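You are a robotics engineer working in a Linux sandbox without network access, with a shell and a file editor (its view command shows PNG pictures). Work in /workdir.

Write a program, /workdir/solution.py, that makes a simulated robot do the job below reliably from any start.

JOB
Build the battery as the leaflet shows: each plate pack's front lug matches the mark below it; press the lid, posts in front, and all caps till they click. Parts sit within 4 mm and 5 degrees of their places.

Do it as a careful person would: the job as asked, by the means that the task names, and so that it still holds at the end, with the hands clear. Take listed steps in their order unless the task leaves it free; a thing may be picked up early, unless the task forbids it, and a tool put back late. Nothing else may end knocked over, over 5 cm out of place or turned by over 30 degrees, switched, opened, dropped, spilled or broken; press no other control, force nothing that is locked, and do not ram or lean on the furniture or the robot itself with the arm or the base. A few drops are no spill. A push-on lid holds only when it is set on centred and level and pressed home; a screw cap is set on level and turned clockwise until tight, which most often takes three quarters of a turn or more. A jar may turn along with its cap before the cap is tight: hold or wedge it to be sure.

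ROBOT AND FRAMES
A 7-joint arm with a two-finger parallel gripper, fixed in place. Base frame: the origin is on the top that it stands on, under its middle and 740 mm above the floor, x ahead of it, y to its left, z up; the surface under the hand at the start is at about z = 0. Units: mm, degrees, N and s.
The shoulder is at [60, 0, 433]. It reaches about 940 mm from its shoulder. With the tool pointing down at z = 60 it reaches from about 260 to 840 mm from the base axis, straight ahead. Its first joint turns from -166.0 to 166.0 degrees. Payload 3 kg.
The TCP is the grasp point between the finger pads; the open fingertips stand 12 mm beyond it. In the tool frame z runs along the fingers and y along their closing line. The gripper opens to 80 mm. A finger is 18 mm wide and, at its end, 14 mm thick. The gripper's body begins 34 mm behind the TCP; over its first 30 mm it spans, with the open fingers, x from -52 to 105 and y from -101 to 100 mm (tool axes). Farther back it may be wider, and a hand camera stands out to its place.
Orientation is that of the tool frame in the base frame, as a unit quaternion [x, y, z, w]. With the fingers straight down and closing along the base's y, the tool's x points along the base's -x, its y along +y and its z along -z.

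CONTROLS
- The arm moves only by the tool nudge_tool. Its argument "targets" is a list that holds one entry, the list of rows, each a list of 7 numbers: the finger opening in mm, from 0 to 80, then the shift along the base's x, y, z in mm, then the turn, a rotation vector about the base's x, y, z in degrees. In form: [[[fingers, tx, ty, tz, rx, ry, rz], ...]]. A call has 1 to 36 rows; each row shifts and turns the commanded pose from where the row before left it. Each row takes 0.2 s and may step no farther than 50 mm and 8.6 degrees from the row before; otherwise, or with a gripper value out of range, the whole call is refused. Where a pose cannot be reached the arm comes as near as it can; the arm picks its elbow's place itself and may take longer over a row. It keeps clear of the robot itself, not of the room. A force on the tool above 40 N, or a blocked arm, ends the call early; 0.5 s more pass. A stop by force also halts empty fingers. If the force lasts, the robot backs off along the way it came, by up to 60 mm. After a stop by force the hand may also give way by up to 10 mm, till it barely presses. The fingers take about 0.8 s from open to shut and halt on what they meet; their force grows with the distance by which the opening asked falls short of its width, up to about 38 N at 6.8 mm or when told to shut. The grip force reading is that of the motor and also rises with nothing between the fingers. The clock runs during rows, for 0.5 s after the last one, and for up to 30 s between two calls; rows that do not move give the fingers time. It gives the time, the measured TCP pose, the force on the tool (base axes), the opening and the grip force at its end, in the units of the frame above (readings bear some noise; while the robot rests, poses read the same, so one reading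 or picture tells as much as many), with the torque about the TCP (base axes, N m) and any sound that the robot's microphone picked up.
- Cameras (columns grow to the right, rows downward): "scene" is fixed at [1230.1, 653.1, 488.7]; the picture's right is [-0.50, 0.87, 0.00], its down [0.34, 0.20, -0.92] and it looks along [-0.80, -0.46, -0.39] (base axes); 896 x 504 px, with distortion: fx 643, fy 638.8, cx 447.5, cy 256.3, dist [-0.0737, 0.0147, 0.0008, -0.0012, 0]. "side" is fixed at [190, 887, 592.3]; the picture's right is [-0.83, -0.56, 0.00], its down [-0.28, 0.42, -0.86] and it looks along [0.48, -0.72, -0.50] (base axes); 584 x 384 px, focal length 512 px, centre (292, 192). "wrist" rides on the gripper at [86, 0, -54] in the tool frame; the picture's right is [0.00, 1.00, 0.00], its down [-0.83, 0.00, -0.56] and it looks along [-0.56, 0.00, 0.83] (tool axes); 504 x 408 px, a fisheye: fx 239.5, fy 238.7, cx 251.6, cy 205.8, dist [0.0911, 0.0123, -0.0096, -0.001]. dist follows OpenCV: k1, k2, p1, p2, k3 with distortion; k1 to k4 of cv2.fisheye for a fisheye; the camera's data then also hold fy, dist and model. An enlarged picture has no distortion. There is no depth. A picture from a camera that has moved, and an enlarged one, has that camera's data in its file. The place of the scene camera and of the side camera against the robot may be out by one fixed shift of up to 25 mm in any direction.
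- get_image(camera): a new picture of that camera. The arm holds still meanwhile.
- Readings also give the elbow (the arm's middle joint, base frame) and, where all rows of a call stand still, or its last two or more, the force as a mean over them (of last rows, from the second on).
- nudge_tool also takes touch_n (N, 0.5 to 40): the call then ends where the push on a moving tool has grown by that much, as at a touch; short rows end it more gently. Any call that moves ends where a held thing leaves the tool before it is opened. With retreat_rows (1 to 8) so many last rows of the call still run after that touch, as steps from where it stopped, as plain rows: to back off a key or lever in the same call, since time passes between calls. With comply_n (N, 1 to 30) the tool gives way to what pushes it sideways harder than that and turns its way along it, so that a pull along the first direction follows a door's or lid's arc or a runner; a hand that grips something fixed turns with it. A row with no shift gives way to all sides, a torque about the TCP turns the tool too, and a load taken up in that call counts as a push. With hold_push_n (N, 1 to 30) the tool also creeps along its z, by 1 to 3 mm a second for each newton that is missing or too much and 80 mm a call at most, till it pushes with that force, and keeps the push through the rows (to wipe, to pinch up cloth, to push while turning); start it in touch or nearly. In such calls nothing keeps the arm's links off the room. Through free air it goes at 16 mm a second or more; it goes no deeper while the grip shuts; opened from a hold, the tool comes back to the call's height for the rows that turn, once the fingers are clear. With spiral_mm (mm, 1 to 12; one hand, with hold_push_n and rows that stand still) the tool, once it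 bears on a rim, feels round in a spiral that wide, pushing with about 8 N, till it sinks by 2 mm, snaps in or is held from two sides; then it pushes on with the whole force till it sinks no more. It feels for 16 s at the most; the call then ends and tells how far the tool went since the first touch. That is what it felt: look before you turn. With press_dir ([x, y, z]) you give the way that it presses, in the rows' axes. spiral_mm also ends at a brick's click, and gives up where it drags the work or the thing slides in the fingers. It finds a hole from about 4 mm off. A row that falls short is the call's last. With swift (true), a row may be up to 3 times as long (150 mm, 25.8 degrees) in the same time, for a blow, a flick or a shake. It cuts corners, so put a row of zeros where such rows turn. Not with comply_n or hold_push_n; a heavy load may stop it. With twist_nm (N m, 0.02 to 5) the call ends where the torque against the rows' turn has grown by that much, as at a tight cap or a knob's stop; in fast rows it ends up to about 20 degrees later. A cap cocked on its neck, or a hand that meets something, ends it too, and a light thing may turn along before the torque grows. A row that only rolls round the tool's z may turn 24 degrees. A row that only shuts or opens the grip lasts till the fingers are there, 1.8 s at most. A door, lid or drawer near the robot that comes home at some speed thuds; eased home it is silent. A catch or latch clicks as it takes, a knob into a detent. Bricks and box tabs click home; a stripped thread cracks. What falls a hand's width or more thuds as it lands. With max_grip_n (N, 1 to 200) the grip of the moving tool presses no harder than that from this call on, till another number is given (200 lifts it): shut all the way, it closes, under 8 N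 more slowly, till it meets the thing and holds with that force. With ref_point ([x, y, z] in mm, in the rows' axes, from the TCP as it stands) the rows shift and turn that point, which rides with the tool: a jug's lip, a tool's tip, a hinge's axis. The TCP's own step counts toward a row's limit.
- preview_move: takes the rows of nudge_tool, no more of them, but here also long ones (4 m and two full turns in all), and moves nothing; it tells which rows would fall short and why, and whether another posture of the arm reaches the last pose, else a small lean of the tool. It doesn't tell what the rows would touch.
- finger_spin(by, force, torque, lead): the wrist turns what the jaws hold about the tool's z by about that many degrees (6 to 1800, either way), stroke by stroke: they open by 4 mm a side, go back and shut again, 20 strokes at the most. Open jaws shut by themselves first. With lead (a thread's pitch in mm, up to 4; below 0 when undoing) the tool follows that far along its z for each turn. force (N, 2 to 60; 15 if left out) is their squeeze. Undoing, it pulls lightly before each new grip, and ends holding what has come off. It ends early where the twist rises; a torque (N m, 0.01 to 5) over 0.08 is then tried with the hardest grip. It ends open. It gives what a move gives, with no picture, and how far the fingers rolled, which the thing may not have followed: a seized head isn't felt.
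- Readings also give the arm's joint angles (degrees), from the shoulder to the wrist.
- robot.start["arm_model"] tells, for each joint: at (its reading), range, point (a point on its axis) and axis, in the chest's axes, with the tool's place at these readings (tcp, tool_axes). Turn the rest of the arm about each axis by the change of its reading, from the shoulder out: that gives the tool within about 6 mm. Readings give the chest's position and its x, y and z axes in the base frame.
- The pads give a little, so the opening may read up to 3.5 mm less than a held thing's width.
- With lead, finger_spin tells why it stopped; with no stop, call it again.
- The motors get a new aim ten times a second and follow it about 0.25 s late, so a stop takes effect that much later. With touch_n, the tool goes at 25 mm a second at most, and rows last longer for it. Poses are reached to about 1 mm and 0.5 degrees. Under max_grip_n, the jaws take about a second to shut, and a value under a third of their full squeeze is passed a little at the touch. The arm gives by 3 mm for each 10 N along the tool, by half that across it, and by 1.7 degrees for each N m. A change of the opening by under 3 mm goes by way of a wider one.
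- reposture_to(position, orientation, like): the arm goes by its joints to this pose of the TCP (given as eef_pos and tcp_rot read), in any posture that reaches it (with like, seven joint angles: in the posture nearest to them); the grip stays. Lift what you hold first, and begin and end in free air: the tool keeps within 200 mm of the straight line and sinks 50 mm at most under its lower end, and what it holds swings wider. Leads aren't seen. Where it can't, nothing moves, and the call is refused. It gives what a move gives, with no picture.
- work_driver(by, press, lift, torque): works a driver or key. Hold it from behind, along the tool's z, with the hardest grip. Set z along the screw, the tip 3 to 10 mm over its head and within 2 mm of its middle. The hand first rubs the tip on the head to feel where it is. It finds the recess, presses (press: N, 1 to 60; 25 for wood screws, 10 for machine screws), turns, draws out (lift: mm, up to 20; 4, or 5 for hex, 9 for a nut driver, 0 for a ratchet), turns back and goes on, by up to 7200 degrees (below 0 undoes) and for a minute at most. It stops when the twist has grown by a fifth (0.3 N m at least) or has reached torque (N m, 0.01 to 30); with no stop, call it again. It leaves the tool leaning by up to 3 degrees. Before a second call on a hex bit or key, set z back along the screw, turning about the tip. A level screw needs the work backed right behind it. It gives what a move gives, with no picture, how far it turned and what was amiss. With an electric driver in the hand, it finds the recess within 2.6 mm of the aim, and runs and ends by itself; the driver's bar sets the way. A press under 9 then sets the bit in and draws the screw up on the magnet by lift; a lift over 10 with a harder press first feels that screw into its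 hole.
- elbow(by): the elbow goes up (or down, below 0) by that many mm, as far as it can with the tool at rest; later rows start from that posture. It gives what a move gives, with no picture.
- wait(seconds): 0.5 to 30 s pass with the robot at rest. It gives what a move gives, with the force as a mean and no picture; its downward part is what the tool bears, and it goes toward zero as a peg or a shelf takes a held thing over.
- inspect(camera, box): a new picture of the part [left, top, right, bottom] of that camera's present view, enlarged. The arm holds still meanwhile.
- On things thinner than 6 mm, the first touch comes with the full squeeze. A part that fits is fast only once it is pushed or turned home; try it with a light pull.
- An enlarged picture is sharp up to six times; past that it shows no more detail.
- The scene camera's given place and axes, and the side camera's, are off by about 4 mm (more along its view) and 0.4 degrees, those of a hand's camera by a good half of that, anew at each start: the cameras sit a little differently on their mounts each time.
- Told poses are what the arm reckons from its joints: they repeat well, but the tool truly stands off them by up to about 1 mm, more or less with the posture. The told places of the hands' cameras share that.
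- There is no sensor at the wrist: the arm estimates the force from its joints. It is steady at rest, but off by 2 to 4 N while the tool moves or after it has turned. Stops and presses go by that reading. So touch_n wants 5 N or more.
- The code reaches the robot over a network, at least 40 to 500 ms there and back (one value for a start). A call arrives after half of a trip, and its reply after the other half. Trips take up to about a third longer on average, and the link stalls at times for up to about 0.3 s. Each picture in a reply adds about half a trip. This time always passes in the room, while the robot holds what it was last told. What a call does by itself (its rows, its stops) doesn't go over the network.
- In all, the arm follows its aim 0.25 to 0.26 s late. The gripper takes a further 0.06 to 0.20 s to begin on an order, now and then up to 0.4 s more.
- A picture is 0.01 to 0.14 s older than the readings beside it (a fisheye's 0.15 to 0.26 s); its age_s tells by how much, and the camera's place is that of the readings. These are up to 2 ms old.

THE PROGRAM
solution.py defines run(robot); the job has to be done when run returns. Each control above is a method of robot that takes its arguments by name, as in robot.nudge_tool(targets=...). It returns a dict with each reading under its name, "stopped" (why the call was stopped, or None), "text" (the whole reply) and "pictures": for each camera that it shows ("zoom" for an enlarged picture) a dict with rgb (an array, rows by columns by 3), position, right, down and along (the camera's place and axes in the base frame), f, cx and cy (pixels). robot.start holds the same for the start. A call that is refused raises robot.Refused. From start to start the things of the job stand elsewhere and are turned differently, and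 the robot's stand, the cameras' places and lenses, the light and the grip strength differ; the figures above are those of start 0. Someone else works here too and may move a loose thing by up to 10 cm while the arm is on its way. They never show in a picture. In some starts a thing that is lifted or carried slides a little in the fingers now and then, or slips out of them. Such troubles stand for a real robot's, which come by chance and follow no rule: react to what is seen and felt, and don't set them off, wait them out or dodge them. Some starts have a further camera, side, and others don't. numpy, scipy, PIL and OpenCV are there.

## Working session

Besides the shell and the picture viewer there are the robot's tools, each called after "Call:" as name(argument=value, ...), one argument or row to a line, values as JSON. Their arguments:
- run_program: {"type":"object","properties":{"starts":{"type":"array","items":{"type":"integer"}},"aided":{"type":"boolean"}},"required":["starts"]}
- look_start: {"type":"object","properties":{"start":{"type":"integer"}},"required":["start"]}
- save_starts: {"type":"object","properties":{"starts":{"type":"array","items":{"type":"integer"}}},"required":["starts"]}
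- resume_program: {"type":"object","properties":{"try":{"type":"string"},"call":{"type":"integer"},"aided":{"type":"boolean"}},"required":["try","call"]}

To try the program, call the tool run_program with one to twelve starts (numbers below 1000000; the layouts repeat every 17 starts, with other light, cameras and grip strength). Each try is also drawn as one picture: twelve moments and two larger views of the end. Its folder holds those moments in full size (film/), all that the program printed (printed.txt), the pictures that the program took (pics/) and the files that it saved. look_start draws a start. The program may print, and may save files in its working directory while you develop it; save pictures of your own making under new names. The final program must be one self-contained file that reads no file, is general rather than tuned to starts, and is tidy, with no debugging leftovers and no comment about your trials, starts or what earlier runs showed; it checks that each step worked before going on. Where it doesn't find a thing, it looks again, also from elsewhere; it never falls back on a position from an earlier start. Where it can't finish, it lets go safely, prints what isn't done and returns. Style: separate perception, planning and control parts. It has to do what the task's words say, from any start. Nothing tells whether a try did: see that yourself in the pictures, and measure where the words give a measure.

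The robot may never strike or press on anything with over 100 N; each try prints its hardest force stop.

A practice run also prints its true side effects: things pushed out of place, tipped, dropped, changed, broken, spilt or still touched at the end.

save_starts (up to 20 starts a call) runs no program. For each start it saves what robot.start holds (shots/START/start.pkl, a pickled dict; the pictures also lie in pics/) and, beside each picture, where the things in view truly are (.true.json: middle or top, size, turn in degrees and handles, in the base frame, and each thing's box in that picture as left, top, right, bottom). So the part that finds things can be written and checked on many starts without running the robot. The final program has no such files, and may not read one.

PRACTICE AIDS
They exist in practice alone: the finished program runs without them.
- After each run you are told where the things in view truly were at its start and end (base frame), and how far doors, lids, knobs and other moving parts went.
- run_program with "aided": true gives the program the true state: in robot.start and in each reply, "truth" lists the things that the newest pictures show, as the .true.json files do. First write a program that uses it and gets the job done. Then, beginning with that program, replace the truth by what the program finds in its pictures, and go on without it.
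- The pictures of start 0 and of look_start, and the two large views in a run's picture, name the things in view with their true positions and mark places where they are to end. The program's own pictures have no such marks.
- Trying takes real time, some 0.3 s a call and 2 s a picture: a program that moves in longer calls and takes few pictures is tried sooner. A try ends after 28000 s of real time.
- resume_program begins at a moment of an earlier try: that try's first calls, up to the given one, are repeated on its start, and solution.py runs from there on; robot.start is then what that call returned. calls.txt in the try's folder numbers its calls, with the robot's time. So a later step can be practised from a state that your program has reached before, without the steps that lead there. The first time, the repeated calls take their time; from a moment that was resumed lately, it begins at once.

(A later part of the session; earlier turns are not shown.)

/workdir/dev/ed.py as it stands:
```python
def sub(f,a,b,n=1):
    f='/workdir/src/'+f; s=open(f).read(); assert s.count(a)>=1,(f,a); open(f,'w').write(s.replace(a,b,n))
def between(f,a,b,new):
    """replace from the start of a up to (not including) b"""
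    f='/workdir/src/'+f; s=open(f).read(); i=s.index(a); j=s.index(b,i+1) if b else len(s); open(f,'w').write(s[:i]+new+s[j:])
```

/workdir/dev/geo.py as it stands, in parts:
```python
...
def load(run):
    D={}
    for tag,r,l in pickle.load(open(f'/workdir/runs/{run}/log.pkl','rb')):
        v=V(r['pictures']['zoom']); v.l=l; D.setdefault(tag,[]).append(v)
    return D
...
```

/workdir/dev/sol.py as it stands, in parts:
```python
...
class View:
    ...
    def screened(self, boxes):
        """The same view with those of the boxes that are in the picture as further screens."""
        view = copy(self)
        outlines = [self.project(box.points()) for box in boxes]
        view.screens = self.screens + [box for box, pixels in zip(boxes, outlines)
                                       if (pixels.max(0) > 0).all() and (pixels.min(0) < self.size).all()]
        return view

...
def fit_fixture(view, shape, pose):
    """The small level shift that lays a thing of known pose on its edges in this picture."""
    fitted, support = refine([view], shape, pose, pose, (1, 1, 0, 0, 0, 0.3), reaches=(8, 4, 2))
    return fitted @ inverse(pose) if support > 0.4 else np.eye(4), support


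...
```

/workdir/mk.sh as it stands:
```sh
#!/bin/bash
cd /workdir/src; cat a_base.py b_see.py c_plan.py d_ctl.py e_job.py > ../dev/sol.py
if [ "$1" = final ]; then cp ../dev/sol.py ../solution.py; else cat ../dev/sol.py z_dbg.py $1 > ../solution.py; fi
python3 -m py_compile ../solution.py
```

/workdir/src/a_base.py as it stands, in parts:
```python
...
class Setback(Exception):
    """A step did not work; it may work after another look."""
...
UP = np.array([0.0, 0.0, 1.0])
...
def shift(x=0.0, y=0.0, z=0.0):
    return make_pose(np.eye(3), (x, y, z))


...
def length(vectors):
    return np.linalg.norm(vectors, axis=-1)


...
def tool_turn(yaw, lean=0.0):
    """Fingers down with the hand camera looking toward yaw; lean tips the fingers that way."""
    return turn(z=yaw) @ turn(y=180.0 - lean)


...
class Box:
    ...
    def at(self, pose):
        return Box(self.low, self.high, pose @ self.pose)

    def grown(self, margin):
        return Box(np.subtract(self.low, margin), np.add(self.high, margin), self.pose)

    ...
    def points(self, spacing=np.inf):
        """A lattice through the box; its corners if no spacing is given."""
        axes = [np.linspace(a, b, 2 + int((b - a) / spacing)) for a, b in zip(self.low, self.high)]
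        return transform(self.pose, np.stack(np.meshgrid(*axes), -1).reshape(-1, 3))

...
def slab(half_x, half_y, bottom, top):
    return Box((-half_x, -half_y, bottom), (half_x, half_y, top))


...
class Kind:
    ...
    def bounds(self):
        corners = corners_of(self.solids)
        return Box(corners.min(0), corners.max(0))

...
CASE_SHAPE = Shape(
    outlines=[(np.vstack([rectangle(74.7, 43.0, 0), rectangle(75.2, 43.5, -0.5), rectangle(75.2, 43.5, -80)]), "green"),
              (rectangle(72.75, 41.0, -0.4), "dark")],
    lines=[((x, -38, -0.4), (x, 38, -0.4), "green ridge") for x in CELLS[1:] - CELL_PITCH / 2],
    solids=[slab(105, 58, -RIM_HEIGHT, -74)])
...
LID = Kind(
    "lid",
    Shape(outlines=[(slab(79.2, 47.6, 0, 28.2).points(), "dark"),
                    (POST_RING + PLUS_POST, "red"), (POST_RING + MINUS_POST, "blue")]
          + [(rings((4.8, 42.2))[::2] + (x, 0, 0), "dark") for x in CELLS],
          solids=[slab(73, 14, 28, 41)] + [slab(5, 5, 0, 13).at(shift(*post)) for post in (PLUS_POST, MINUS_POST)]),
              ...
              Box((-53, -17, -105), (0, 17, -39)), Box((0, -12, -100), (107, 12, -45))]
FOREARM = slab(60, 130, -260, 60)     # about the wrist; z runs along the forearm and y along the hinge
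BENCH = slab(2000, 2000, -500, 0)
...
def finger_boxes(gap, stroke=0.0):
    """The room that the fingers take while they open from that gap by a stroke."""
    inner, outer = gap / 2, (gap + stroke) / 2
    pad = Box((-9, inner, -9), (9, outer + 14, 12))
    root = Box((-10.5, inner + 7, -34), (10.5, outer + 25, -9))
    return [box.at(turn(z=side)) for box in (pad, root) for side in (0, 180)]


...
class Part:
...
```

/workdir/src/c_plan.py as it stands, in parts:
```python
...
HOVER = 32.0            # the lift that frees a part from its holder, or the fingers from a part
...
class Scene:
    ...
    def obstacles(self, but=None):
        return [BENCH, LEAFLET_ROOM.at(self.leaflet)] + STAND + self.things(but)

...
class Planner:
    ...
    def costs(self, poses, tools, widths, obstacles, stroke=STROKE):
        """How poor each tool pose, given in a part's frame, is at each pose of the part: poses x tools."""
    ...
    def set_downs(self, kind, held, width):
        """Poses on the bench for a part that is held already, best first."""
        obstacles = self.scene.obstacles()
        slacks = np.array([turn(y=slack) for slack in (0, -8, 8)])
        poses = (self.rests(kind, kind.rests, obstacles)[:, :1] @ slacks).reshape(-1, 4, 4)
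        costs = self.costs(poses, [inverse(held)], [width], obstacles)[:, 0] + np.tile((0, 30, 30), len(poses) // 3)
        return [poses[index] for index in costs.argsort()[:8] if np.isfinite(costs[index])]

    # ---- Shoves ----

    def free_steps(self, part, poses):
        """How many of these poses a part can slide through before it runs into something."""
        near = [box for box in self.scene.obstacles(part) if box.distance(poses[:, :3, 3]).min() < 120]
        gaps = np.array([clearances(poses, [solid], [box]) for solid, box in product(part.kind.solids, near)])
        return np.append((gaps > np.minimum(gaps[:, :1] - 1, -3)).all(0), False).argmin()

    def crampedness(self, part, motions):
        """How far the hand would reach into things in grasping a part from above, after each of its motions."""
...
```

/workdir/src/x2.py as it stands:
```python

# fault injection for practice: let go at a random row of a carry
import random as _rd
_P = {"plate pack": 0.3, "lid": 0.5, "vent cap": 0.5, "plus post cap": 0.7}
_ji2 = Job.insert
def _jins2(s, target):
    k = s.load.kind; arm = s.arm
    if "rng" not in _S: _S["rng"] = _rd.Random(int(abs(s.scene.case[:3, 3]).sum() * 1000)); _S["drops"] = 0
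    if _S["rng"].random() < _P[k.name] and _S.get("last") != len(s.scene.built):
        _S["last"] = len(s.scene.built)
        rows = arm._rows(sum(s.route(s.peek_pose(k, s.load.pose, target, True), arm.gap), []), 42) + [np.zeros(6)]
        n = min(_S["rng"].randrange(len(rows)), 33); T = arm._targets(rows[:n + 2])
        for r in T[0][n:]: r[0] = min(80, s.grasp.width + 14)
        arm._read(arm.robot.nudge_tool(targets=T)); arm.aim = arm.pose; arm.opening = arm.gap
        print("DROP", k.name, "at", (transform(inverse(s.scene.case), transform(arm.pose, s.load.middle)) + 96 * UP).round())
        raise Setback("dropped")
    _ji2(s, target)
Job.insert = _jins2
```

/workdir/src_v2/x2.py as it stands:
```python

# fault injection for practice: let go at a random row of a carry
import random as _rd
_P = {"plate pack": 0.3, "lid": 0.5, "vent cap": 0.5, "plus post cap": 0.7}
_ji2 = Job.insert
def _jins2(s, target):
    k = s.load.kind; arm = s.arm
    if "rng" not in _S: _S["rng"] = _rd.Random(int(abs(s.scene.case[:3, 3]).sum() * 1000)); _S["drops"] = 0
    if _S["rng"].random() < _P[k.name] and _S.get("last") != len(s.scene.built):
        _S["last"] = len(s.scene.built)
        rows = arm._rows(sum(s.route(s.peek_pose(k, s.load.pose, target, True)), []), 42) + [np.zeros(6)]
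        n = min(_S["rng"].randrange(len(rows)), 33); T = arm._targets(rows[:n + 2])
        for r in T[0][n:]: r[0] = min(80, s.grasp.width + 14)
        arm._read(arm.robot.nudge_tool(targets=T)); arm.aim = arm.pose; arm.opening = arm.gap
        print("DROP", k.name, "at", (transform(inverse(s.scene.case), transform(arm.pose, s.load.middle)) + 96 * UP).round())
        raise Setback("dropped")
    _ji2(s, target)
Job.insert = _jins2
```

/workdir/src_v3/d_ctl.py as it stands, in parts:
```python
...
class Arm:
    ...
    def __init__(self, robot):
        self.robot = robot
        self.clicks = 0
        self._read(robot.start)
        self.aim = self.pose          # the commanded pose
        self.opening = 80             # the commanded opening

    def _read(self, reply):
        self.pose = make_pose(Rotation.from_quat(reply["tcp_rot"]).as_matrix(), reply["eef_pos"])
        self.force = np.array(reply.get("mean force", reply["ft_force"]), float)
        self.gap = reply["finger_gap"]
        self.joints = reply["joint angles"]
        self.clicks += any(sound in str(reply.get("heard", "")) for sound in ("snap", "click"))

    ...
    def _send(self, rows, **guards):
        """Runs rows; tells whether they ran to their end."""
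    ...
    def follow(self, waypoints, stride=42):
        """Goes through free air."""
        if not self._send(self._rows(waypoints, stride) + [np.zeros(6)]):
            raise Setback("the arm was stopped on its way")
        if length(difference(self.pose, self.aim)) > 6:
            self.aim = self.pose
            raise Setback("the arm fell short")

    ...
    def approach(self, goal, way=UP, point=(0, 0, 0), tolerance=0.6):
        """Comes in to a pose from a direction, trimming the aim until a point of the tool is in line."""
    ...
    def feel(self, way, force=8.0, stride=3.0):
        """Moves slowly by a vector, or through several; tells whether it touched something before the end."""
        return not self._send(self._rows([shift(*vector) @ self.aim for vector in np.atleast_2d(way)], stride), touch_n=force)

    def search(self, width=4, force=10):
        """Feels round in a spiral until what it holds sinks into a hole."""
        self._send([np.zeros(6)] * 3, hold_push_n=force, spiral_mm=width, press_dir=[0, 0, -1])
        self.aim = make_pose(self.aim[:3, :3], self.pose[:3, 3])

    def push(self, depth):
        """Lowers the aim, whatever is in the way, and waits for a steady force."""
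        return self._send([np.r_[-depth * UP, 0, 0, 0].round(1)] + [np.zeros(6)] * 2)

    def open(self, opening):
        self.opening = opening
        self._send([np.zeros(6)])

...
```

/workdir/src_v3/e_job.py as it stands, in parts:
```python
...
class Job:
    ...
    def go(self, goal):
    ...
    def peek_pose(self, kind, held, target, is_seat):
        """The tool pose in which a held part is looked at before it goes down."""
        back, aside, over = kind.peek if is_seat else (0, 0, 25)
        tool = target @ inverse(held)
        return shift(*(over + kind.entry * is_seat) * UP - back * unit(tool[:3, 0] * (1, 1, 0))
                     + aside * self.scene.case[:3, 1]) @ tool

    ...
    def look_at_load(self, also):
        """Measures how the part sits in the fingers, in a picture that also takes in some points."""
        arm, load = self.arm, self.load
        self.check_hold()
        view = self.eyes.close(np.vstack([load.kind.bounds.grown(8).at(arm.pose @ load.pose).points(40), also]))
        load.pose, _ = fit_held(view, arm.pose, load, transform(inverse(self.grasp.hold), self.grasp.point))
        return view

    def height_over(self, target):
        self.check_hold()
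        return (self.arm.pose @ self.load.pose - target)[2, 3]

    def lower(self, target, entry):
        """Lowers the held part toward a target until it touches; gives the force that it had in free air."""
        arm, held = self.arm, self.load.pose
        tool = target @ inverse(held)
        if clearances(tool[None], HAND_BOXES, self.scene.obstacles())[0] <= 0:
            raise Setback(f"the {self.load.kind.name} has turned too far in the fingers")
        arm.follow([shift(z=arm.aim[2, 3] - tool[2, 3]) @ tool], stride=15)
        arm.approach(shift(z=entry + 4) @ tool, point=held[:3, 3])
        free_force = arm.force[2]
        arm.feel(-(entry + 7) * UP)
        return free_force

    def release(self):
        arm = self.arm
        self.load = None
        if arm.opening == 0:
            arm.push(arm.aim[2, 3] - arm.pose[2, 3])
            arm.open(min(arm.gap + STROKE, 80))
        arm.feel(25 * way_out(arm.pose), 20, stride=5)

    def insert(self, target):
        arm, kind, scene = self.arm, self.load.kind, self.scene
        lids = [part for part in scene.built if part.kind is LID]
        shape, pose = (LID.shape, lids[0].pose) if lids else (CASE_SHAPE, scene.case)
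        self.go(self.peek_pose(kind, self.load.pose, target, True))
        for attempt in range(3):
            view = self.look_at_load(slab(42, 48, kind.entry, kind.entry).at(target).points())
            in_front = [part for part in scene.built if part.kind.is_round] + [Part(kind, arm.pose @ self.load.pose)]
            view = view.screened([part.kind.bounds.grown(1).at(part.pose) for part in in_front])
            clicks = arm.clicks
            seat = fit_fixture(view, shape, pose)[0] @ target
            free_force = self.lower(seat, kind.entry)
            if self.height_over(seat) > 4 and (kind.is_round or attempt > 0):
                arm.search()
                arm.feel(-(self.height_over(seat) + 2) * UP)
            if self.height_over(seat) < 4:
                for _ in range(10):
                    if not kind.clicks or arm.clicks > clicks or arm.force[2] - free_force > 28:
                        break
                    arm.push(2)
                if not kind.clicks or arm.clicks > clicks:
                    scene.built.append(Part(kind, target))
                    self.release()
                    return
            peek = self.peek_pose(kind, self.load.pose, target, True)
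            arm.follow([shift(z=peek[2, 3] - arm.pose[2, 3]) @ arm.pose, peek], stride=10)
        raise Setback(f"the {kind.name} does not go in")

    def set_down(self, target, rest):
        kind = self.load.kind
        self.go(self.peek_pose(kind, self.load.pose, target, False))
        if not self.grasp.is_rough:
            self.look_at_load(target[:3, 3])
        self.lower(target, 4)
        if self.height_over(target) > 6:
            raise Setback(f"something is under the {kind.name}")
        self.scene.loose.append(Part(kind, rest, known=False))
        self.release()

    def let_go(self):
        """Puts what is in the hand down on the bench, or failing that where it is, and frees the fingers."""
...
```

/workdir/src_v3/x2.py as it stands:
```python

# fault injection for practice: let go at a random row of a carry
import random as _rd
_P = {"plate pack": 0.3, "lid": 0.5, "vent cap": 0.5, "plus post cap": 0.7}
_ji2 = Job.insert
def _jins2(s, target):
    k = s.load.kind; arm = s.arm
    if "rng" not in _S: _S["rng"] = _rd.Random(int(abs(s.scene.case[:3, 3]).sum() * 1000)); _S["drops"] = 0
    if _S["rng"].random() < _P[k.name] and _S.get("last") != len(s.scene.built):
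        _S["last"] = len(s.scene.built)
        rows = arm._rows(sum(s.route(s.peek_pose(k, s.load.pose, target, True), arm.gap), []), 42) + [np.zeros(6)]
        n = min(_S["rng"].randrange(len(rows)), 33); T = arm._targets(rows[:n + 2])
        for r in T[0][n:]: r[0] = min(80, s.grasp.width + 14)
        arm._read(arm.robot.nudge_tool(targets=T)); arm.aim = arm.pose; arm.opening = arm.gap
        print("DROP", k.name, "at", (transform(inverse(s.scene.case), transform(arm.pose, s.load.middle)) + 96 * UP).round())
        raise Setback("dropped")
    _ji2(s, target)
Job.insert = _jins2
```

View /workdir/runs/023_start24/film.png

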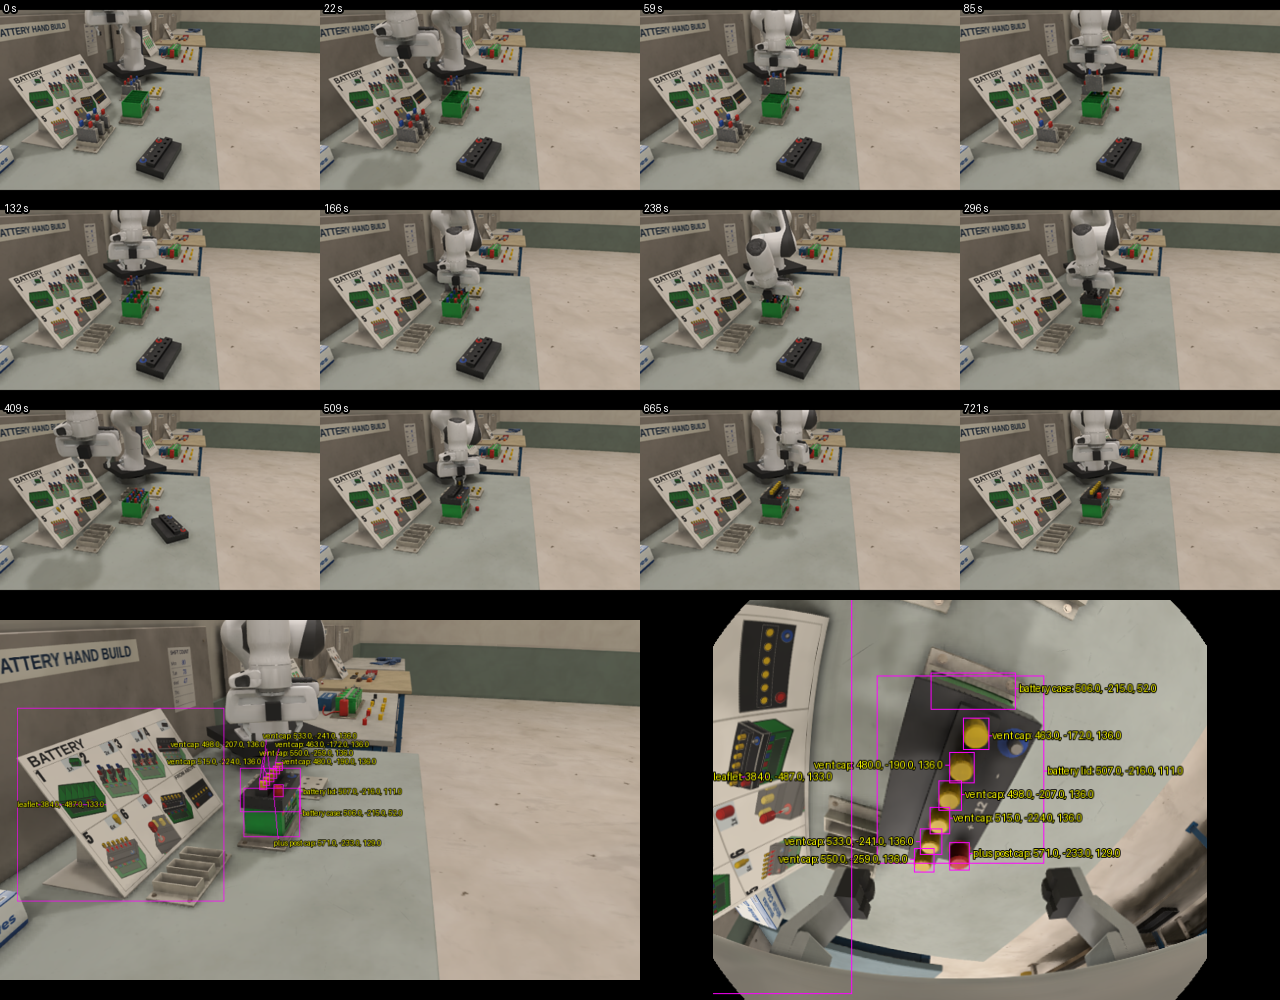

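```bash
cd /workdir && awk '/CHOSE.*lid/{f=1} f{print} /setback: the lid does not/{exit}' runs/023_start24/printed.txt | sed -E 's/ q\[[^]]*\] e\[[^]]*\]//; s/ nudge//; s/  +/ /g' | cut -c1-170 | head -90; grep -E "CHOSE.*lid" runs/023_start2*/printed.txt | cut -c1-200
```

```text
CHOSE[44] (5s) lid at [-295. -173. 22.] tilt 0 to 0 w28 p[-40. 0. 37.] cost 26 take [798. 45. 141. -9. -12.] seat [534. 135. -17. 4. 14.]
 #142 t262.8 n24 [813.2, -262.9, 176.4] F[-10.1, -0.9, -5.2] g80.0/0.0 
 #143 t264.2 repos n0 [813.0, -263.1, 177.4] F[-9.3, -2.2, -5.3] g80.0/0.1 
fit_resting[45] @144 (0.1s) views 1 support 0.78 lid mid [ 837.2 -300.6 21.5] yaw -58.4 tilt 0.0
 #145 t266.1 n5 [815.1, -264.6, 77.3] F[-10.4, -0.7, -4.2] g38.2/0.2 
fit_resting[46] @146 (0.1s) views 2 support 0.82 lid mid [ 837.1 -300.8 21.5] yaw -58.4 tilt 0.0
 #147 t267.8 n4 [814.8, -264.6, 60.9] F[-9.8, -1.2, -4.3] g38.2/0.1 
 #148 t269.6 n6 [815.0, -264.5, 44.8] F[0.4, 0.3, -0.5] g38.2/0.1 
 #149 t270.6 n1 [815.0, -264.5, 44.8] F[0.5, -0.7, -0.5] g27.8/25.2 
 #150 t272.6 n7 [814.4, -264.6, 76.7] F[0.0, 1.1, -2.2] g27.8/24.9 
 #151 t279.4 n31 [567.0, -276.5, 173.0] F[9.3, 1.9, 4.0] g27.8/25.2 
 #152 t280.9 repos n0 [567.2, -276.3, 172.9] F[10.4, 0.2, 4.5] g27.8/25.2 
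fit_held[47] @153 (1.8s) support 0.84 slide [ 1.03 -0.55 0.1 0.08 -0.03 -0.38] lid mid [ 535.5 -246.5 149.9] yaw 136.1 tilt 0.2
fit_fixture[48] @153 (0.0s) support 0.00 moved [0. 0. 0.]
 #154 t284.2 n4 [536.5, -245.3, 172.4] F[10.2, -0.3, 3.5] g27.8/25.3 
 #155 t285.9 n5 [536.4, -245.4, 144.6] F[8.1, 1.5, 3.8] g27.8/25.0 
 #156 t287.7 n5 [536.8, -245.8, 136.5] F[1.1, -0.7, 2.0] g27.8/24.5 stopped in row 5: TOUCH 
 #157 t288.9 n3 [536.5, -245.6, 136.4] F[2.0, -1.6, 5.4] g27.8/24.7 
 #158 t290.1 n3 [537.0, -245.9, 136.0] F[-0.4, -0.5, 9.2] g27.8/24.9 
 #159 t291.3 n3 [537.4, -245.9, 135.7] F[-0.2, -0.9, 10.4] g27.8/24.9 
 #160 t292.5 n3 [537.5, -245.9, 135.7] F[-3.0, 0.6, 17.0] g27.8/25.3 
 aimerr [ 1.3 -0.8 7.2 0.3 0. 0.1]
 #161 t293.7 n3 [537.6, -246.0, 135.6] F[-2.9, 0.3, 21.4] g27.8/25.1 
 aimerr [ 1.4 -0.9 9.1 0.1 -0.1 0.1]
 #162 t294.8 n3 [537.7, -246.1, 136.0] F[1.4, -0.1, 3.8] g27.8/24.9 stopped in row 3: the force on the tool passed its limit at 40 N (the readings are from after the stop
 #163 t296.0 n3 [537.7, -246.1, 135.4] F[-0.1, 0.1, 6.3] g27.8/24.6 
 #164 t297.2 n3 [537.8, -246.2, 135.3] F[-1.9, 1.6, 11.8] g27.8/25.0 
 #165 t298.4 n3 [537.9, -246.2, 135.3] F[-3.8, 3.2, 16.9] g27.8/24.8 
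 #166 t299.7 n3 [537.9, -246.2, 135.3] F[-6.1, 4.3, 22.4] g27.8/25.2 
 #167 t302.5 n11 [568.7, -276.8, 171.0] F[0.8, -1.0, -2.3] g27.8/24.8 
fit_held[49] @168 (0.1s) support 0.86 slide [ 0.51 -0.04 -0.22 0.04 1.1 -0.17] lid mid [ 536.8 -246. 149. ] yaw 135.3 tilt 1.0
fit_fixture[50] @168 (0.0s) support 0.00 moved [0. 0. 0.]
 #169 t304.1 n4 [536.4, -245.7, 171.6] F[3.0, -0.6, -1.6] g27.8/24.7 
 #170 t305.8 n5 [536.4, -245.5, 142.6] F[3.4, -0.7, -2.6] g27.8/24.7 
 #171 t307.4 n5 [537.0, -245.9, 135.9] F[-1.6, -0.2, 2.3] g27.8/24.6 stopped in row 5: TOUCH 
 #172 t308.6 n3 [536.8, -245.7, 135.8] F[-0.1, -0.4, 5.4] g27.8/24.6 
 #173 t309.8 n3 [537.1, -245.9, 135.6] F[-1.0, -1.0, 10.6] g27.8/24.7 
 #174 t311.0 n3 [537.4, -246.3, 134.9] F[-2.8, 0.6, 12.4] g27.8/25.0 
 #175 t312.2 n3 [537.5, -246.3, 134.9] F[-5.1, 1.9, 17.6] g27.8/25.1 
 #176 t313.4 n3 [537.6, -246.3, 134.8] F[-7.2, 2.9, 22.8] g27.8/24.8 
 #177 t314.6 n3 [537.8, -246.5, 134.4] F[-9.4, 3.3, 26.9] g27.8/25.4 
 aimerr [ 1.2 -1.1 10.5 0.1 -0.1 -0.2]
 #178 t317.5 n11 [568.1, -276.9, 171.8] F[-2.0, -0.3, -0.1] g27.8/25.1 
fit_held[51] @179 (0.1s) support 0.85 slide [-0.25 0.02 -0.54 0.16 0.99 -0.14] lid mid [ 536.4 -246.4 150.4] yaw 135.4 tilt 1.2
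fit_fixture[52] @179 (0.0s) support 0.00 moved [0. 0. 0.]
 #180 t319.5 n5 [536.1, -244.8, 172.3] F[-2.3, -0.7, 0.5] g27.8/25.4 
 #181 t321.1 n5 [536.7, -245.3, 143.3] F[-1.3, 0.3, 1.2] g27.8/25.3 
 #182 t322.5 n4 [535.7, -245.4, 143.6] F[-1.5, 0.6, 0.6] g27.8/24.8 
 #183 t324.3 n5 [536.7, -246.1, 135.4] F[-1.3, -1.6, 0.5] g27.8/25.0 stopped in row 5: TOUCH 
 #184 t325.5 n3 [536.5, -246.0, 135.3] F[-0.9, -1.0, 4.5] g27.8/25.1 
 #185 t326.7 n3 [536.6, -246.1, 135.1] F[-0.6, -1.0, 8.7] g27.8/25.4 
 #186 t327.9 n3 [537.1, -246.3, 134.7] F[-0.8, -0.8, 9.5] g27.8/24.7 
 aimerr [ 1.2 -1. 5.3 0.3 0.1 -0.2]
 #187 t329.1 n3 [537.4, -246.5, 134.5] F[-2.2, 1.1, 15.1] g27.8/24.7 
 aimerr [ 1.5 -1.2 7.1 0.1 0. -0.2]
 #188 t330.3 n3 [537.5, -246.5, 134.5] F[-2.6, 2.1, 18.9] g27.8/24.8 
 aimerr [ 1.6 -1.2 9.1 0.1 -0.1 -0.2]
 #189 t331.5 n3 [537.6, -246.5, 134.4] F[-5.6, 3.2, 24.0] g27.8/24.6 
 aimerr [ 1.7 -1.2 11. -0. -0.3 -0.2]
 #190 t332.7 n3 [537.9, -246.8, 132.8] F[-5.8, 2.9, 24.4] g27.8/24.8 
 aimerr [ 2. -1.5 11.4 -0.1 -0.1 -0.1]
 #191 t333.9 n3 [538.0, -246.9, 132.7] F[-8.2, 4.5, 28.8] g27.8/25.0 
 aimerr [ 2.1 -1.6 13.3 -0.1 -0.3 -0.1]
 #192 t337.0 n12 [567.7, -277.2, 171.4] F[0.6, -2.1, -1.4] g27.8/24.7 
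setback: the lid does not go in
runs/023_start20/printed.txt:CHOSE[45] (1s) lid at [-227. -167.   22.] tilt 0 to 0 w28 p[-40.   0.  37.] cost 18 take [789.  43.  51.   6.  -5.] seat [577. 133. 159.   3.   7.]
runs/023_start21/printed.txt:CHOSE[45] (1s) lid at [-219.  -68.   22.] tilt 0 to 0 w28 p[ 0.  0. 37.] cost 4 take [769.  43. 106.  -7.  -2.] seat [541. 133. -23.   3.   7.]
runs/023_start22/printed.txt:CHOSE[45] (1s) lid at [-213.  -63.   22.] tilt 0 to 0 w28 p[ 0.  0. 37.] cost 0 take [762.  43.  59.   0.  -0.] seat [540. 133. 158.   0.   0.]
runs/023_start23/printed.txt:CHOSE[45] (1s) lid at [-236. -131.   22.] tilt 0 to 0 w28 p[-20.   0.  37.] cost 11 take [788.  43.  13.   2.  -7.] seat [559. 133. 158.   3.   7.]
runs/023_start24/printed.txt:CHOSE[44] (5s) lid at [-295. -173.   22.] tilt 0 to 0 w28 p[-40.   0.  37.] cost 26 take [798.  45. 141.  -9. -12.] seat [534. 135. -17.   4.  14.]
runs/023_start24/printed.txt:CHOSE[56] (0s) lid at [ -50. -176.   22.] tilt 0 to 0 w28 p[ 0.  0. 37.] cost 0 take [617.  44.  -0.  -0.  -0.] seat [494. 133. -19.  -0.  -0.]
runs/023_start24/printed.txt:CHOSE[61] (0s) lid at [-117. -173.   22.] tilt 0 to 0 w28 p[ 0.  0. 37.] cost 0 take [672.  44.   6.   0.  -0.] seat [494. 133. -19.  -0.  -0.]
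runs/023_start25/printed.txt:CHOSE[45] (1s) lid at [-201. -149.   22.] tilt 0 to 0 w28 p[ 0.  0. 37.] cost 12 take [785.  45. -90.  -0.  -6.] seat [541. 133. -23.  -0.  -0.]
```

```bash
cd /workdir/dev && python3 - <<'E'
from ed import *
sub('d_ctl.py','''    def open(self, opening):''','''    def press_home(self, force=30):
        """Pushes down until there is a click or the force is reached; tells whether there was a click."""
        for _ in range(12):
            if self.has_heard_click or self.force[2] > force:
                break
            self.push(2)
        return self.has_heard_click

    def open(self, opening):''')
sub('d_ctl.py','        self.clicks = 0\n','        self.has_heard_click = False\n')
sub('d_ctl.py','self.clicks += any(','self.has_heard_click |= any(')
sub('d_ctl.py','''        return self._send([np.r_[-depth''','''        self._send([np.r_[-depth''')
sub('c_plan.py','''    # ---- Shoves ----
''','''    # ---- Work with shut fingers ----

    def pressing_pose(self, part):
        """The tool pose in which shut fingers stand on the middle of a part's top."""
        tips = shift(z=part.kind.bounds.high[2] + FINGERTIP)
        tools = [tips @ tool_turn(yaw, lean) for yaw, lean in product(range(0, 360, 45), (0, -15, 15))]
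        return part.pose @ tools[self.costs([part.pose], tools, np.zeros(len(tools)), self.scene.obstacles(part), 0).argmin()]
''')
sub('a_base.py','''FOREARM = ''','''FINGERTIP = 12.0
FOREARM = ''')
sub('a_base.py','(9, outer + 14, 12))','(9, outer + 14, FINGERTIP))')
sub('e_job.py','''until it touches; gives the force that it had in free air."""''','''until it touches."""''')
sub('e_job.py','''        free_force = arm.force[2]
        arm.feel(-(entry + 7) * UP)
        return free_force
''','''        arm.feel(-(entry + 7) * UP)
''')
between('e_job.py','    def insert(self, target):','    def set_down(','''    def insert(self, target):
        """Brings the held part into its seat, looking again after each miss."""
        arm, kind, scene = self.arm, self.load.kind, self.scene
        lids = [part for part in scene.built if part.kind is LID]
        shape, pose = (LID.shape, lids[0].pose) if lids else (CASE_SHAPE, scene.case)
        self.go(self.peek_pose(kind, self.load.pose, target, True))
        arm.has_heard_click = False
        for attempt in range(3):
            view = self.look_at_load(slab(42, 48, kind.entry, kind.entry).at(target).points())
            in_front = [part for part in scene.built if part.kind.is_round] + [Part(kind, arm.pose @ self.load.pose)]
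            view = view.screened([part.kind.bounds.grown(1).at(part.pose) for part in in_front])
            seat = fit_fixture(view, shape, pose)[0] @ target
            self.lower(seat, kind.entry)
            if self.height_over(seat) > 4 and (kind.is_round or attempt > 0) and not arm.has_heard_click:
                arm.search()
                arm.feel(-(self.height_over(seat) + 2) * UP)
            if self.height_over(seat) < 4 or arm.has_heard_click:
                return self.fasten(Part(kind, target, known=False))
            peek = self.peek_pose(kind, self.load.pose, target, True)
            arm.follow([shift(z=peek[2, 3] - arm.pose[2, 3]) @ arm.pose, peek], stride=10)
        raise Setback(f"the {kind.name} does not go in")

    def fasten(self, part):
        """Lets go of a part in its seat; one that clicks is pressed in the grip if that is central, else on its top."""
        arm, scene = self.arm, self.scene
        scene.loose.append(part)
        if part.kind.clicks and length(self.grasp.point[:2]) < 25:
            arm.press_home()
        self.release()
        if part.kind.clicks and not arm.has_heard_click:
            tool = self.planner.pressing_pose(part)
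            self.go(shift(z=HOVER) @ tool)
            arm.open(1)
            arm.approach(shift(z=10) @ tool, tolerance=1)
            arm.feel(-12 * UP)
            arm.press_home()
            self.release()
            if not arm.has_heard_click:
                raise Setback(f"the {part.kind.name} does not click")
        scene.loose.remove(part)
        scene.built.append(Part(part.kind, part.pose))

''')
sub('d_ctl.py','''is reached; tells whether there was a click."""''','''is reached."""''')
sub('d_ctl.py','''        return self.has_heard_click
''','')
E
cd .. && ./mk.sh && grep -h heard runs/023_start2[0-5]/printed.txt | grep -o "'heard': .*" | sort | uniq -c; awk '/CHOSE.*lid/{f=1} f{print} /DONE lid/{exit}' runs/023_start20/printed.txt | sed -E 's/ q\[[^]]*\] e\[[^]]*\]//; s/ nudge//; s/  +/ /g' | cut -c1-140 | tail -16;  awk '/CHOSE.*lid/{f=1} f{print} /DONE lid/{exit}' runs/023_start23/printed.txt | sed -E 's/ q\[[^]]*\] e\[[^]]*\]//; s/ nudge//; s/  +/ /g' | cut -c1-140 | tail -14
```

```text
     48 'heard': 'snap'}
 #149 t292.1 n7 [776.9, 334.9, 75.0] F[-1.1, 1.2, -4.1] g28.0/44.5 
 #150 t297.2 n21 [555.2, 205.5, 171.1] F[-1.4, 1.5, -1.3] g28.0/44.1 
 #151 t299.3 repos n0 [555.1, 205.8, 171.6] F[-0.3, -1.4, -2.4] g28.0/44.4 
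fit_held[48] @152 (2.0s) support 0.82 slide [ 0.79 -0.65 -0.95 0.38 -0.51 0.24] lid mid [514.8 206.4 151. ] yaw -179.8 tilt 0.4
fit_fixture[49] @152 (0.0s) support 0.80 moved [0.31 0.15 0.07]
 #153 t303.4 n4 [599.5, 205.1, 171.5] F[-1.6, 0.3, -2.0] g28.0/43.9 
 #154 t305.4 n5 [599.5, 204.9, 142.6] F[-1.0, 2.0, -1.9] g28.0/44.2 
 #155 t307.5 n5 [600.1, 205.4, 134.7] F[0.7, -3.1, -0.5] g28.0/44.0 stopped in row 5: TOUCH 
 #156 t308.9 n3 [599.8, 205.2, 134.7] F[1.3, -2.2, 2.4] g28.0/43.9 
 #157 t310.4 n3 [600.3, 205.5, 134.6] F[0.4, -3.0, 5.4] g28.0/43.8 
 #158 t311.9 n3 [600.4, 205.5, 134.5] F[-1.2, -2.6, 9.4] g28.0/44.2 
 #159 t313.4 n3 [600.0, 205.4, 133.4] F[-4.6, -2.1, 13.0] g28.0/43.7 {'heard': 'snap'}
 #160 t314.9 n3 [600.0, 205.3, 133.4] F[2.6, 0.5, -1.1] g28.0/44.4 
 #161 t316.2 n1 [598.9, 204.8, 133.4] F[1.6, -0.9, 0.1] g38.0/0.0 
 #162 t318.1 n5 [599.5, 205.1, 158.1] F[-1.1, -1.0, -2.0] g38.0/0.2 
DONE lid
fit_held[48] @151 (1.9s) support 0.83 slide [ 0.77 0.41 -0.26 -0.07 -0.54 0.11] lid mid [515.6 203.9 150.3] yaw 179.9 tilt 0.8
fit_fixture[49] @151 (0.0s) support 0.93 moved [0.9 0.2 0.1]
 #152 t260.5 n5 [580.0, 204.3, 171.8] F[3.6, 0.1, 2.4] g28.0/35.8 
 #153 t262.1 n5 [580.0, 204.7, 143.1] F[3.7, 1.1, 2.4] g28.0/35.9 
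 #154 t263.9 n5 [580.6, 204.8, 135.2] F[-0.7, 2.0, -0.1] g28.0/35.8 stopped in row 5: TOUCH 
 #155 t265.1 n3 [580.8, 204.9, 135.2] F[0.3, 1.9, 3.9] g28.0/36.0 
 #156 t266.3 n3 [581.0, 205.0, 135.1] F[-1.4, 1.7, 6.9] g28.0/36.1 
 #157 t267.5 n3 [581.0, 205.0, 135.1] F[-1.0, 1.7, 11.7] g28.0/35.7 
 #158 t268.7 n3 [581.3, 204.8, 134.9] F[-2.7, 0.5, 15.8] g28.0/35.9 
 #159 t269.9 n3 [580.7, 205.1, 133.9] F[-6.3, -2.2, 20.1] g28.0/36.2 {'heard': 'snap'}
 #160 t271.1 n3 [580.6, 205.0, 133.9] F[4.5, 1.3, -0.3] g28.0/36.0 
 #161 t272.6 n1 [580.5, 204.9, 133.7] F[0.5, 1.5, 1.6] g37.8/0.1 
 #162 t274.4 n6 [580.2, 204.4, 159.0] F[-0.6, -1.3, -2.7] g37.8/0.1 
DONE lid
```

```bash
cd /workdir && ./mk.sh x2.py
```

```text
(no output)
```

Call:
run_program(
  starts=[8,14,10,24],
  aided=true,
)

```text
start 8: the program ran to its end; ended at 1210 s after 665 calls; force stops 0; side effects: none; picture: runs/024_start8/film.png
truly, at the start (base frame, mm): plate pack middle [835.0, 105.0, 57.0], turned 180.0 degrees; plate pack middle [785.0, 105.0, 57.0], turned 180.0 degrees; plate pack middle [735.0, 105.0, 57.0], turned 180.0 degrees; plate pack middle [385.0, 105.0, 57.0], turned 0.0 degrees; plate pack middle [335.0, 105.0, 57.0], turned 0.0 degrees; plate pack middle [285.0, 105.0, 57.0], turned 0.0 degrees; battery lid middle [762.0, 355.0, 22.0], turned 116.0 degrees; vent cap middle [335.0, 260.0, 21.0], turned 180.0 degrees; vent cap middle [295.0, 260.0, 21.0], turned 180.0 degrees; vent cap middle [255.0, 260.0, 21.0], turned 180.0 degrees; vent cap middle [335.0, 220.0, 21.0], turned 180.0 degrees; vent cap middle [295.0, 220.0, 21.0], turned 180.0 degrees; vent cap middle [255.0, 220.0, 21.0], turned 180.0 degrees; plus post cap middle [426.0, 213.0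, 10.0], turned 30.0 degrees; leaflet middle [540.0, -146.0, 133.0], turned -177.0 degrees
truly, at the end (base frame, mm): plate pack middle [621.0, 206.0, 62.0], turned -180.0 degrees; plate pack middle [573.0, 205.0, 62.0], turned -180.0 degrees; plate pack middle [523.0, 205.0, 62.0], turned 180.0 degrees; plate pack middle [500.0, 207.0, 62.0], turned 0.0 degrees; plate pack middle [598.0, 206.0, 62.0], turned 0.0 degrees; plate pack middle [548.0, 205.0, 62.0], turned 0.0 degrees; battery lid middle [561.0, 205.0, 112.0], turned -180.0 degrees; vent cap middle [548.0, 205.0, 136.0], turned -72.0 degrees; vent cap middle [573.0, 205.0, 136.0], turned 163.0 degrees; vent cap middle [143.0, 218.0, 8.0], turned 111.0 degrees; vent cap middle [499.0, 205.0, 136.0], turned 165.0 degrees; vent cap middle [524.0, 205.0, 136.0], turned 165.0 degrees; vent cap middle [597.0, 206.0, 136.0], turned 165.0 degrees; plus post cap middle [426.0, 213.0, 10.0], turned 30.0 degrees; battery case middle [560.0, 205.0, 52.0], turned -180.0 degrees; leaflet middle [540.0, -146.0, 133.0], turned -177.0 degrees

start 14: the program ran to its end; ended at 816 s after 430 calls; force stops 0; side effects: none; picture: runs/024_start14/film.png
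truly, at the start (base frame, mm): plate pack middle [835.0, 105.0, 57.0], turned 180.0 degrees; plate pack middle [785.0, 105.0, 57.0], turned 180.0 degrees; plate pack middle [735.0, 105.0, 57.0], turned 180.0 degrees; plate pack middle [385.0, 105.0, 57.0], turned 0.0 degrees; plate pack middle [335.0, 105.0, 57.0], turned 0.0 degrees; plate pack middle [285.0, 105.0, 57.0], turned 0.0 degrees; battery lid middle [847.0, 286.0, 22.0], turned 43.0 degrees; vent cap middle [335.0, 260.0, 21.0], turned 180.0 degrees; vent cap middle [295.0, 260.0, 21.0], turned 180.0 degrees; vent cap middle [255.0, 260.0, 21.0], turned 180.0 degrees; vent cap middle [335.0, 220.0, 21.0], turned 180.0 degrees; vent cap middle [295.0, 220.0, 21.0], turned 180.0 degrees; vent cap middle [255.0, 220.0, 21.0], turned 180.0 degrees; plus post cap middle [421.0, 182.0, 10.0], turned 158.0 degrees
truly, at the end (base frame, mm): plate pack middle [621.0, 205.0, 62.0], turned 180.0 degrees; plate pack middle [573.0, 205.0, 62.0], turned 180.0 degrees; plate pack middle [523.0, 204.0, 62.0], turned 179.0 degrees; plate pack middle [500.0, 205.0, 62.0], turned 0.0 degrees; plate pack middle [548.0, 205.0, 62.0], turned 0.0 degrees; plate pack middle [597.0, 204.0, 62.0], turned 0.0 degrees; battery lid middle [561.0, 205.0, 113.0], turned -180.0 degrees; vent cap middle [525.0, 205.0, 138.0], turned 165.0 degrees; vent cap middle [549.0, 205.0, 138.0], turned 165.0 degrees; vent cap middle [598.0, 205.0, 137.0], turned 150.0 degrees; vent cap middle [500.0, 205.0, 139.0], turned 165.0 degrees; vent cap middle [-4.0, 195.0, 8.0], turned -89.0 degrees; vent cap middle [574.0, 205.0, 137.0], turned 165.0 degrees; plus post cap middle [421.0, 182.0, 10.0], turned 158.0 degrees; battery case middle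 [560.0, 205.0, 52.0], turned 180.0 degrees; leaflet middle [608.0, -120.0, 133.0], turned 174.0 degrees

start 10: the program ran to its end; ended at 1274 s after 701 calls; force stops 1, the hardest at 40 N; side effects: none; picture: runs/024_start10/film.png
truly, at the start (base frame, mm): plate pack middle [5.0, -785.0, 57.0], turned 90.0 degrees; plate pack middle [5.0, -735.0, 57.0], turned 90.0 degrees; plate pack middle [5.0, -685.0, 57.0], turned 90.0 degrees; plate pack middle [5.0, -335.0, 57.0], turned -90.0 degrees; plate pack middle [5.0, -285.0, 57.0], turned -90.0 degrees; plate pack middle [5.0, -235.0, 57.0], turned -90.0 degrees; battery lid middle [153.0, -803.0, 22.0], turned 11.0 degrees; vent cap middle [160.0, -285.0, 21.0], turned 90.0 degrees; vent cap middle [160.0, -245.0, 21.0], turned 90.0 degrees; vent cap middle [160.0, -205.0, 21.0], turned 90.0 degrees; vent cap middle [120.0, -285.0, 21.0], turned 90.0 degrees; vent cap middle [120.0, -245.0, 21.0], turned 90.0 degrees; vent cap middle [120.0, -205.0, 21.0], turned 90.0 degrees; plus post cap middle [241.0, -529.0, 10.0], turned 86.0 degrees; battery case middle [105.0, -510.0, 52.0], turned 90.0 degrees
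truly, at the end (base frame, mm): plate pack middle [105.0, -571.0, 62.0], turned 90.0 degrees; plate pack middle [107.0, -522.0, 62.0], turned 89.0 degrees; plate pack middle [105.0, -474.0, 62.0], turned 89.0 degrees; plate pack middle [104.0, -450.0, 62.0], turned -91.0 degrees; plate pack middle [106.0, -548.0, 62.0], turned -90.0 degrees; plate pack middle [105.0, -498.0, 62.0], turned -90.0 degrees; battery lid middle [105.0, -511.0, 112.0], turned 90.0 degrees; vent cap middle [105.0, -498.0, 136.0], turned 94.0 degrees; vent cap middle [105.0, -523.0, 136.0], turned 60.0 degrees; vent cap middle [105.0, -572.0, 136.0], turned 30.0 degrees; vent cap middle [105.0, -449.0, 136.0], turned 75.0 degrees; vent cap middle [105.0, -474.0, 136.0], turned 60.0 degrees; vent cap middle [105.0, -547.0, 136.0], turned 135.0 degrees; plus post cap middle [138.0, -569.0, 129.0], turned -94.0 degrees; battery case middle [105.0, -511.0, 52.0], turned 90.0 degrees; leaflet middle [-211.0, -631.0, 133.0], turned 82.0 degrees

start 24: the program ran to its end; ended at 878 s after 506 calls; force stops 0; side effects: none; picture: runs/024_start24/film.png
truly, at the start (base frame, mm): plate pack middle [630.0, -481.0, 57.0], turned 135.0 degrees; plate pack middle [594.0, -445.0, 57.0], turned 135.0 degrees; plate pack middle [559.0, -410.0, 57.0], turned 135.0 degrees; plate pack middle [311.0, -163.0, 57.0], turned -45.0 degrees; plate pack middle [276.0, -127.0, 57.0], turned -45.0 degrees; plate pack middle [240.0, -92.0, 57.0], turned -45.0 degrees; battery lid middle [837.0, -302.0, 22.0], turned -59.0 degrees; vent cap middle [385.0, -18.0, 21.0], turned 135.0 degrees; vent cap middle [357.0, 11.0, 21.0], turned 135.0 degrees; vent cap middle [329.0, 39.0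, 21.0], turned 135.0 degrees; vent cap middle [357.0, -46.0, 21.0], turned 135.0 degrees; vent cap middle [329.0, -18.0, 21.0], turned 135.0 degrees; vent cap middle [301.0, 11.0, 21.0], turned 135.0 degrees; plus post cap middle [523.0, -110.0, 10.0], turned 145.0 degrees; battery case middle [506.0, -215.0, 52.0], turned 135.0 degrees; leaflet middle [384.0, -487.0, 133.0], turned 133.0 degrees
truly, at the end (base frame, mm): plate pack middle [549.0, -259.0, 62.0], turned 135.0 degrees; plate pack middle [515.0, -224.0, 62.0], turned 135.0 degrees; plate pack middle [480.0, -189.0, 62.0], turned 135.0 degrees; plate pack middle [463.0, -172.0, 62.0], turned -45.0 degrees; plate pack middle [497.0, -207.0, 62.0], turned -45.0 degrees; plate pack middle [532.0, -241.0, 62.0], turned -45.0 degrees; battery lid middle [507.0, -215.0, 112.0], turned 135.0 degrees; vent cap middle [481.0, -189.0, 136.0], turned 120.0 degrees; vent cap middle [499.0, -207.0, 136.0], turned 119.0 degrees; vent cap middle [533.0, -241.0, 136.0], turned 105.0 degrees; vent cap middle [464.0, -172.0, 136.0], turned 76.0 degrees; vent cap middle [551.0, -259.0, 136.0], turned 74.0 degrees; vent cap middle [516.0, -224.0, 136.0], turned 120.0 degrees; plus post cap middle [572.0, -233.0, 129.0], turned -21.0 degrees; battery case middle [506.0, -215.0, 52.0], turned 135.0 degrees; leaflet middle [384.0, -487.0, 133.0], turned 133.0 degrees
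```

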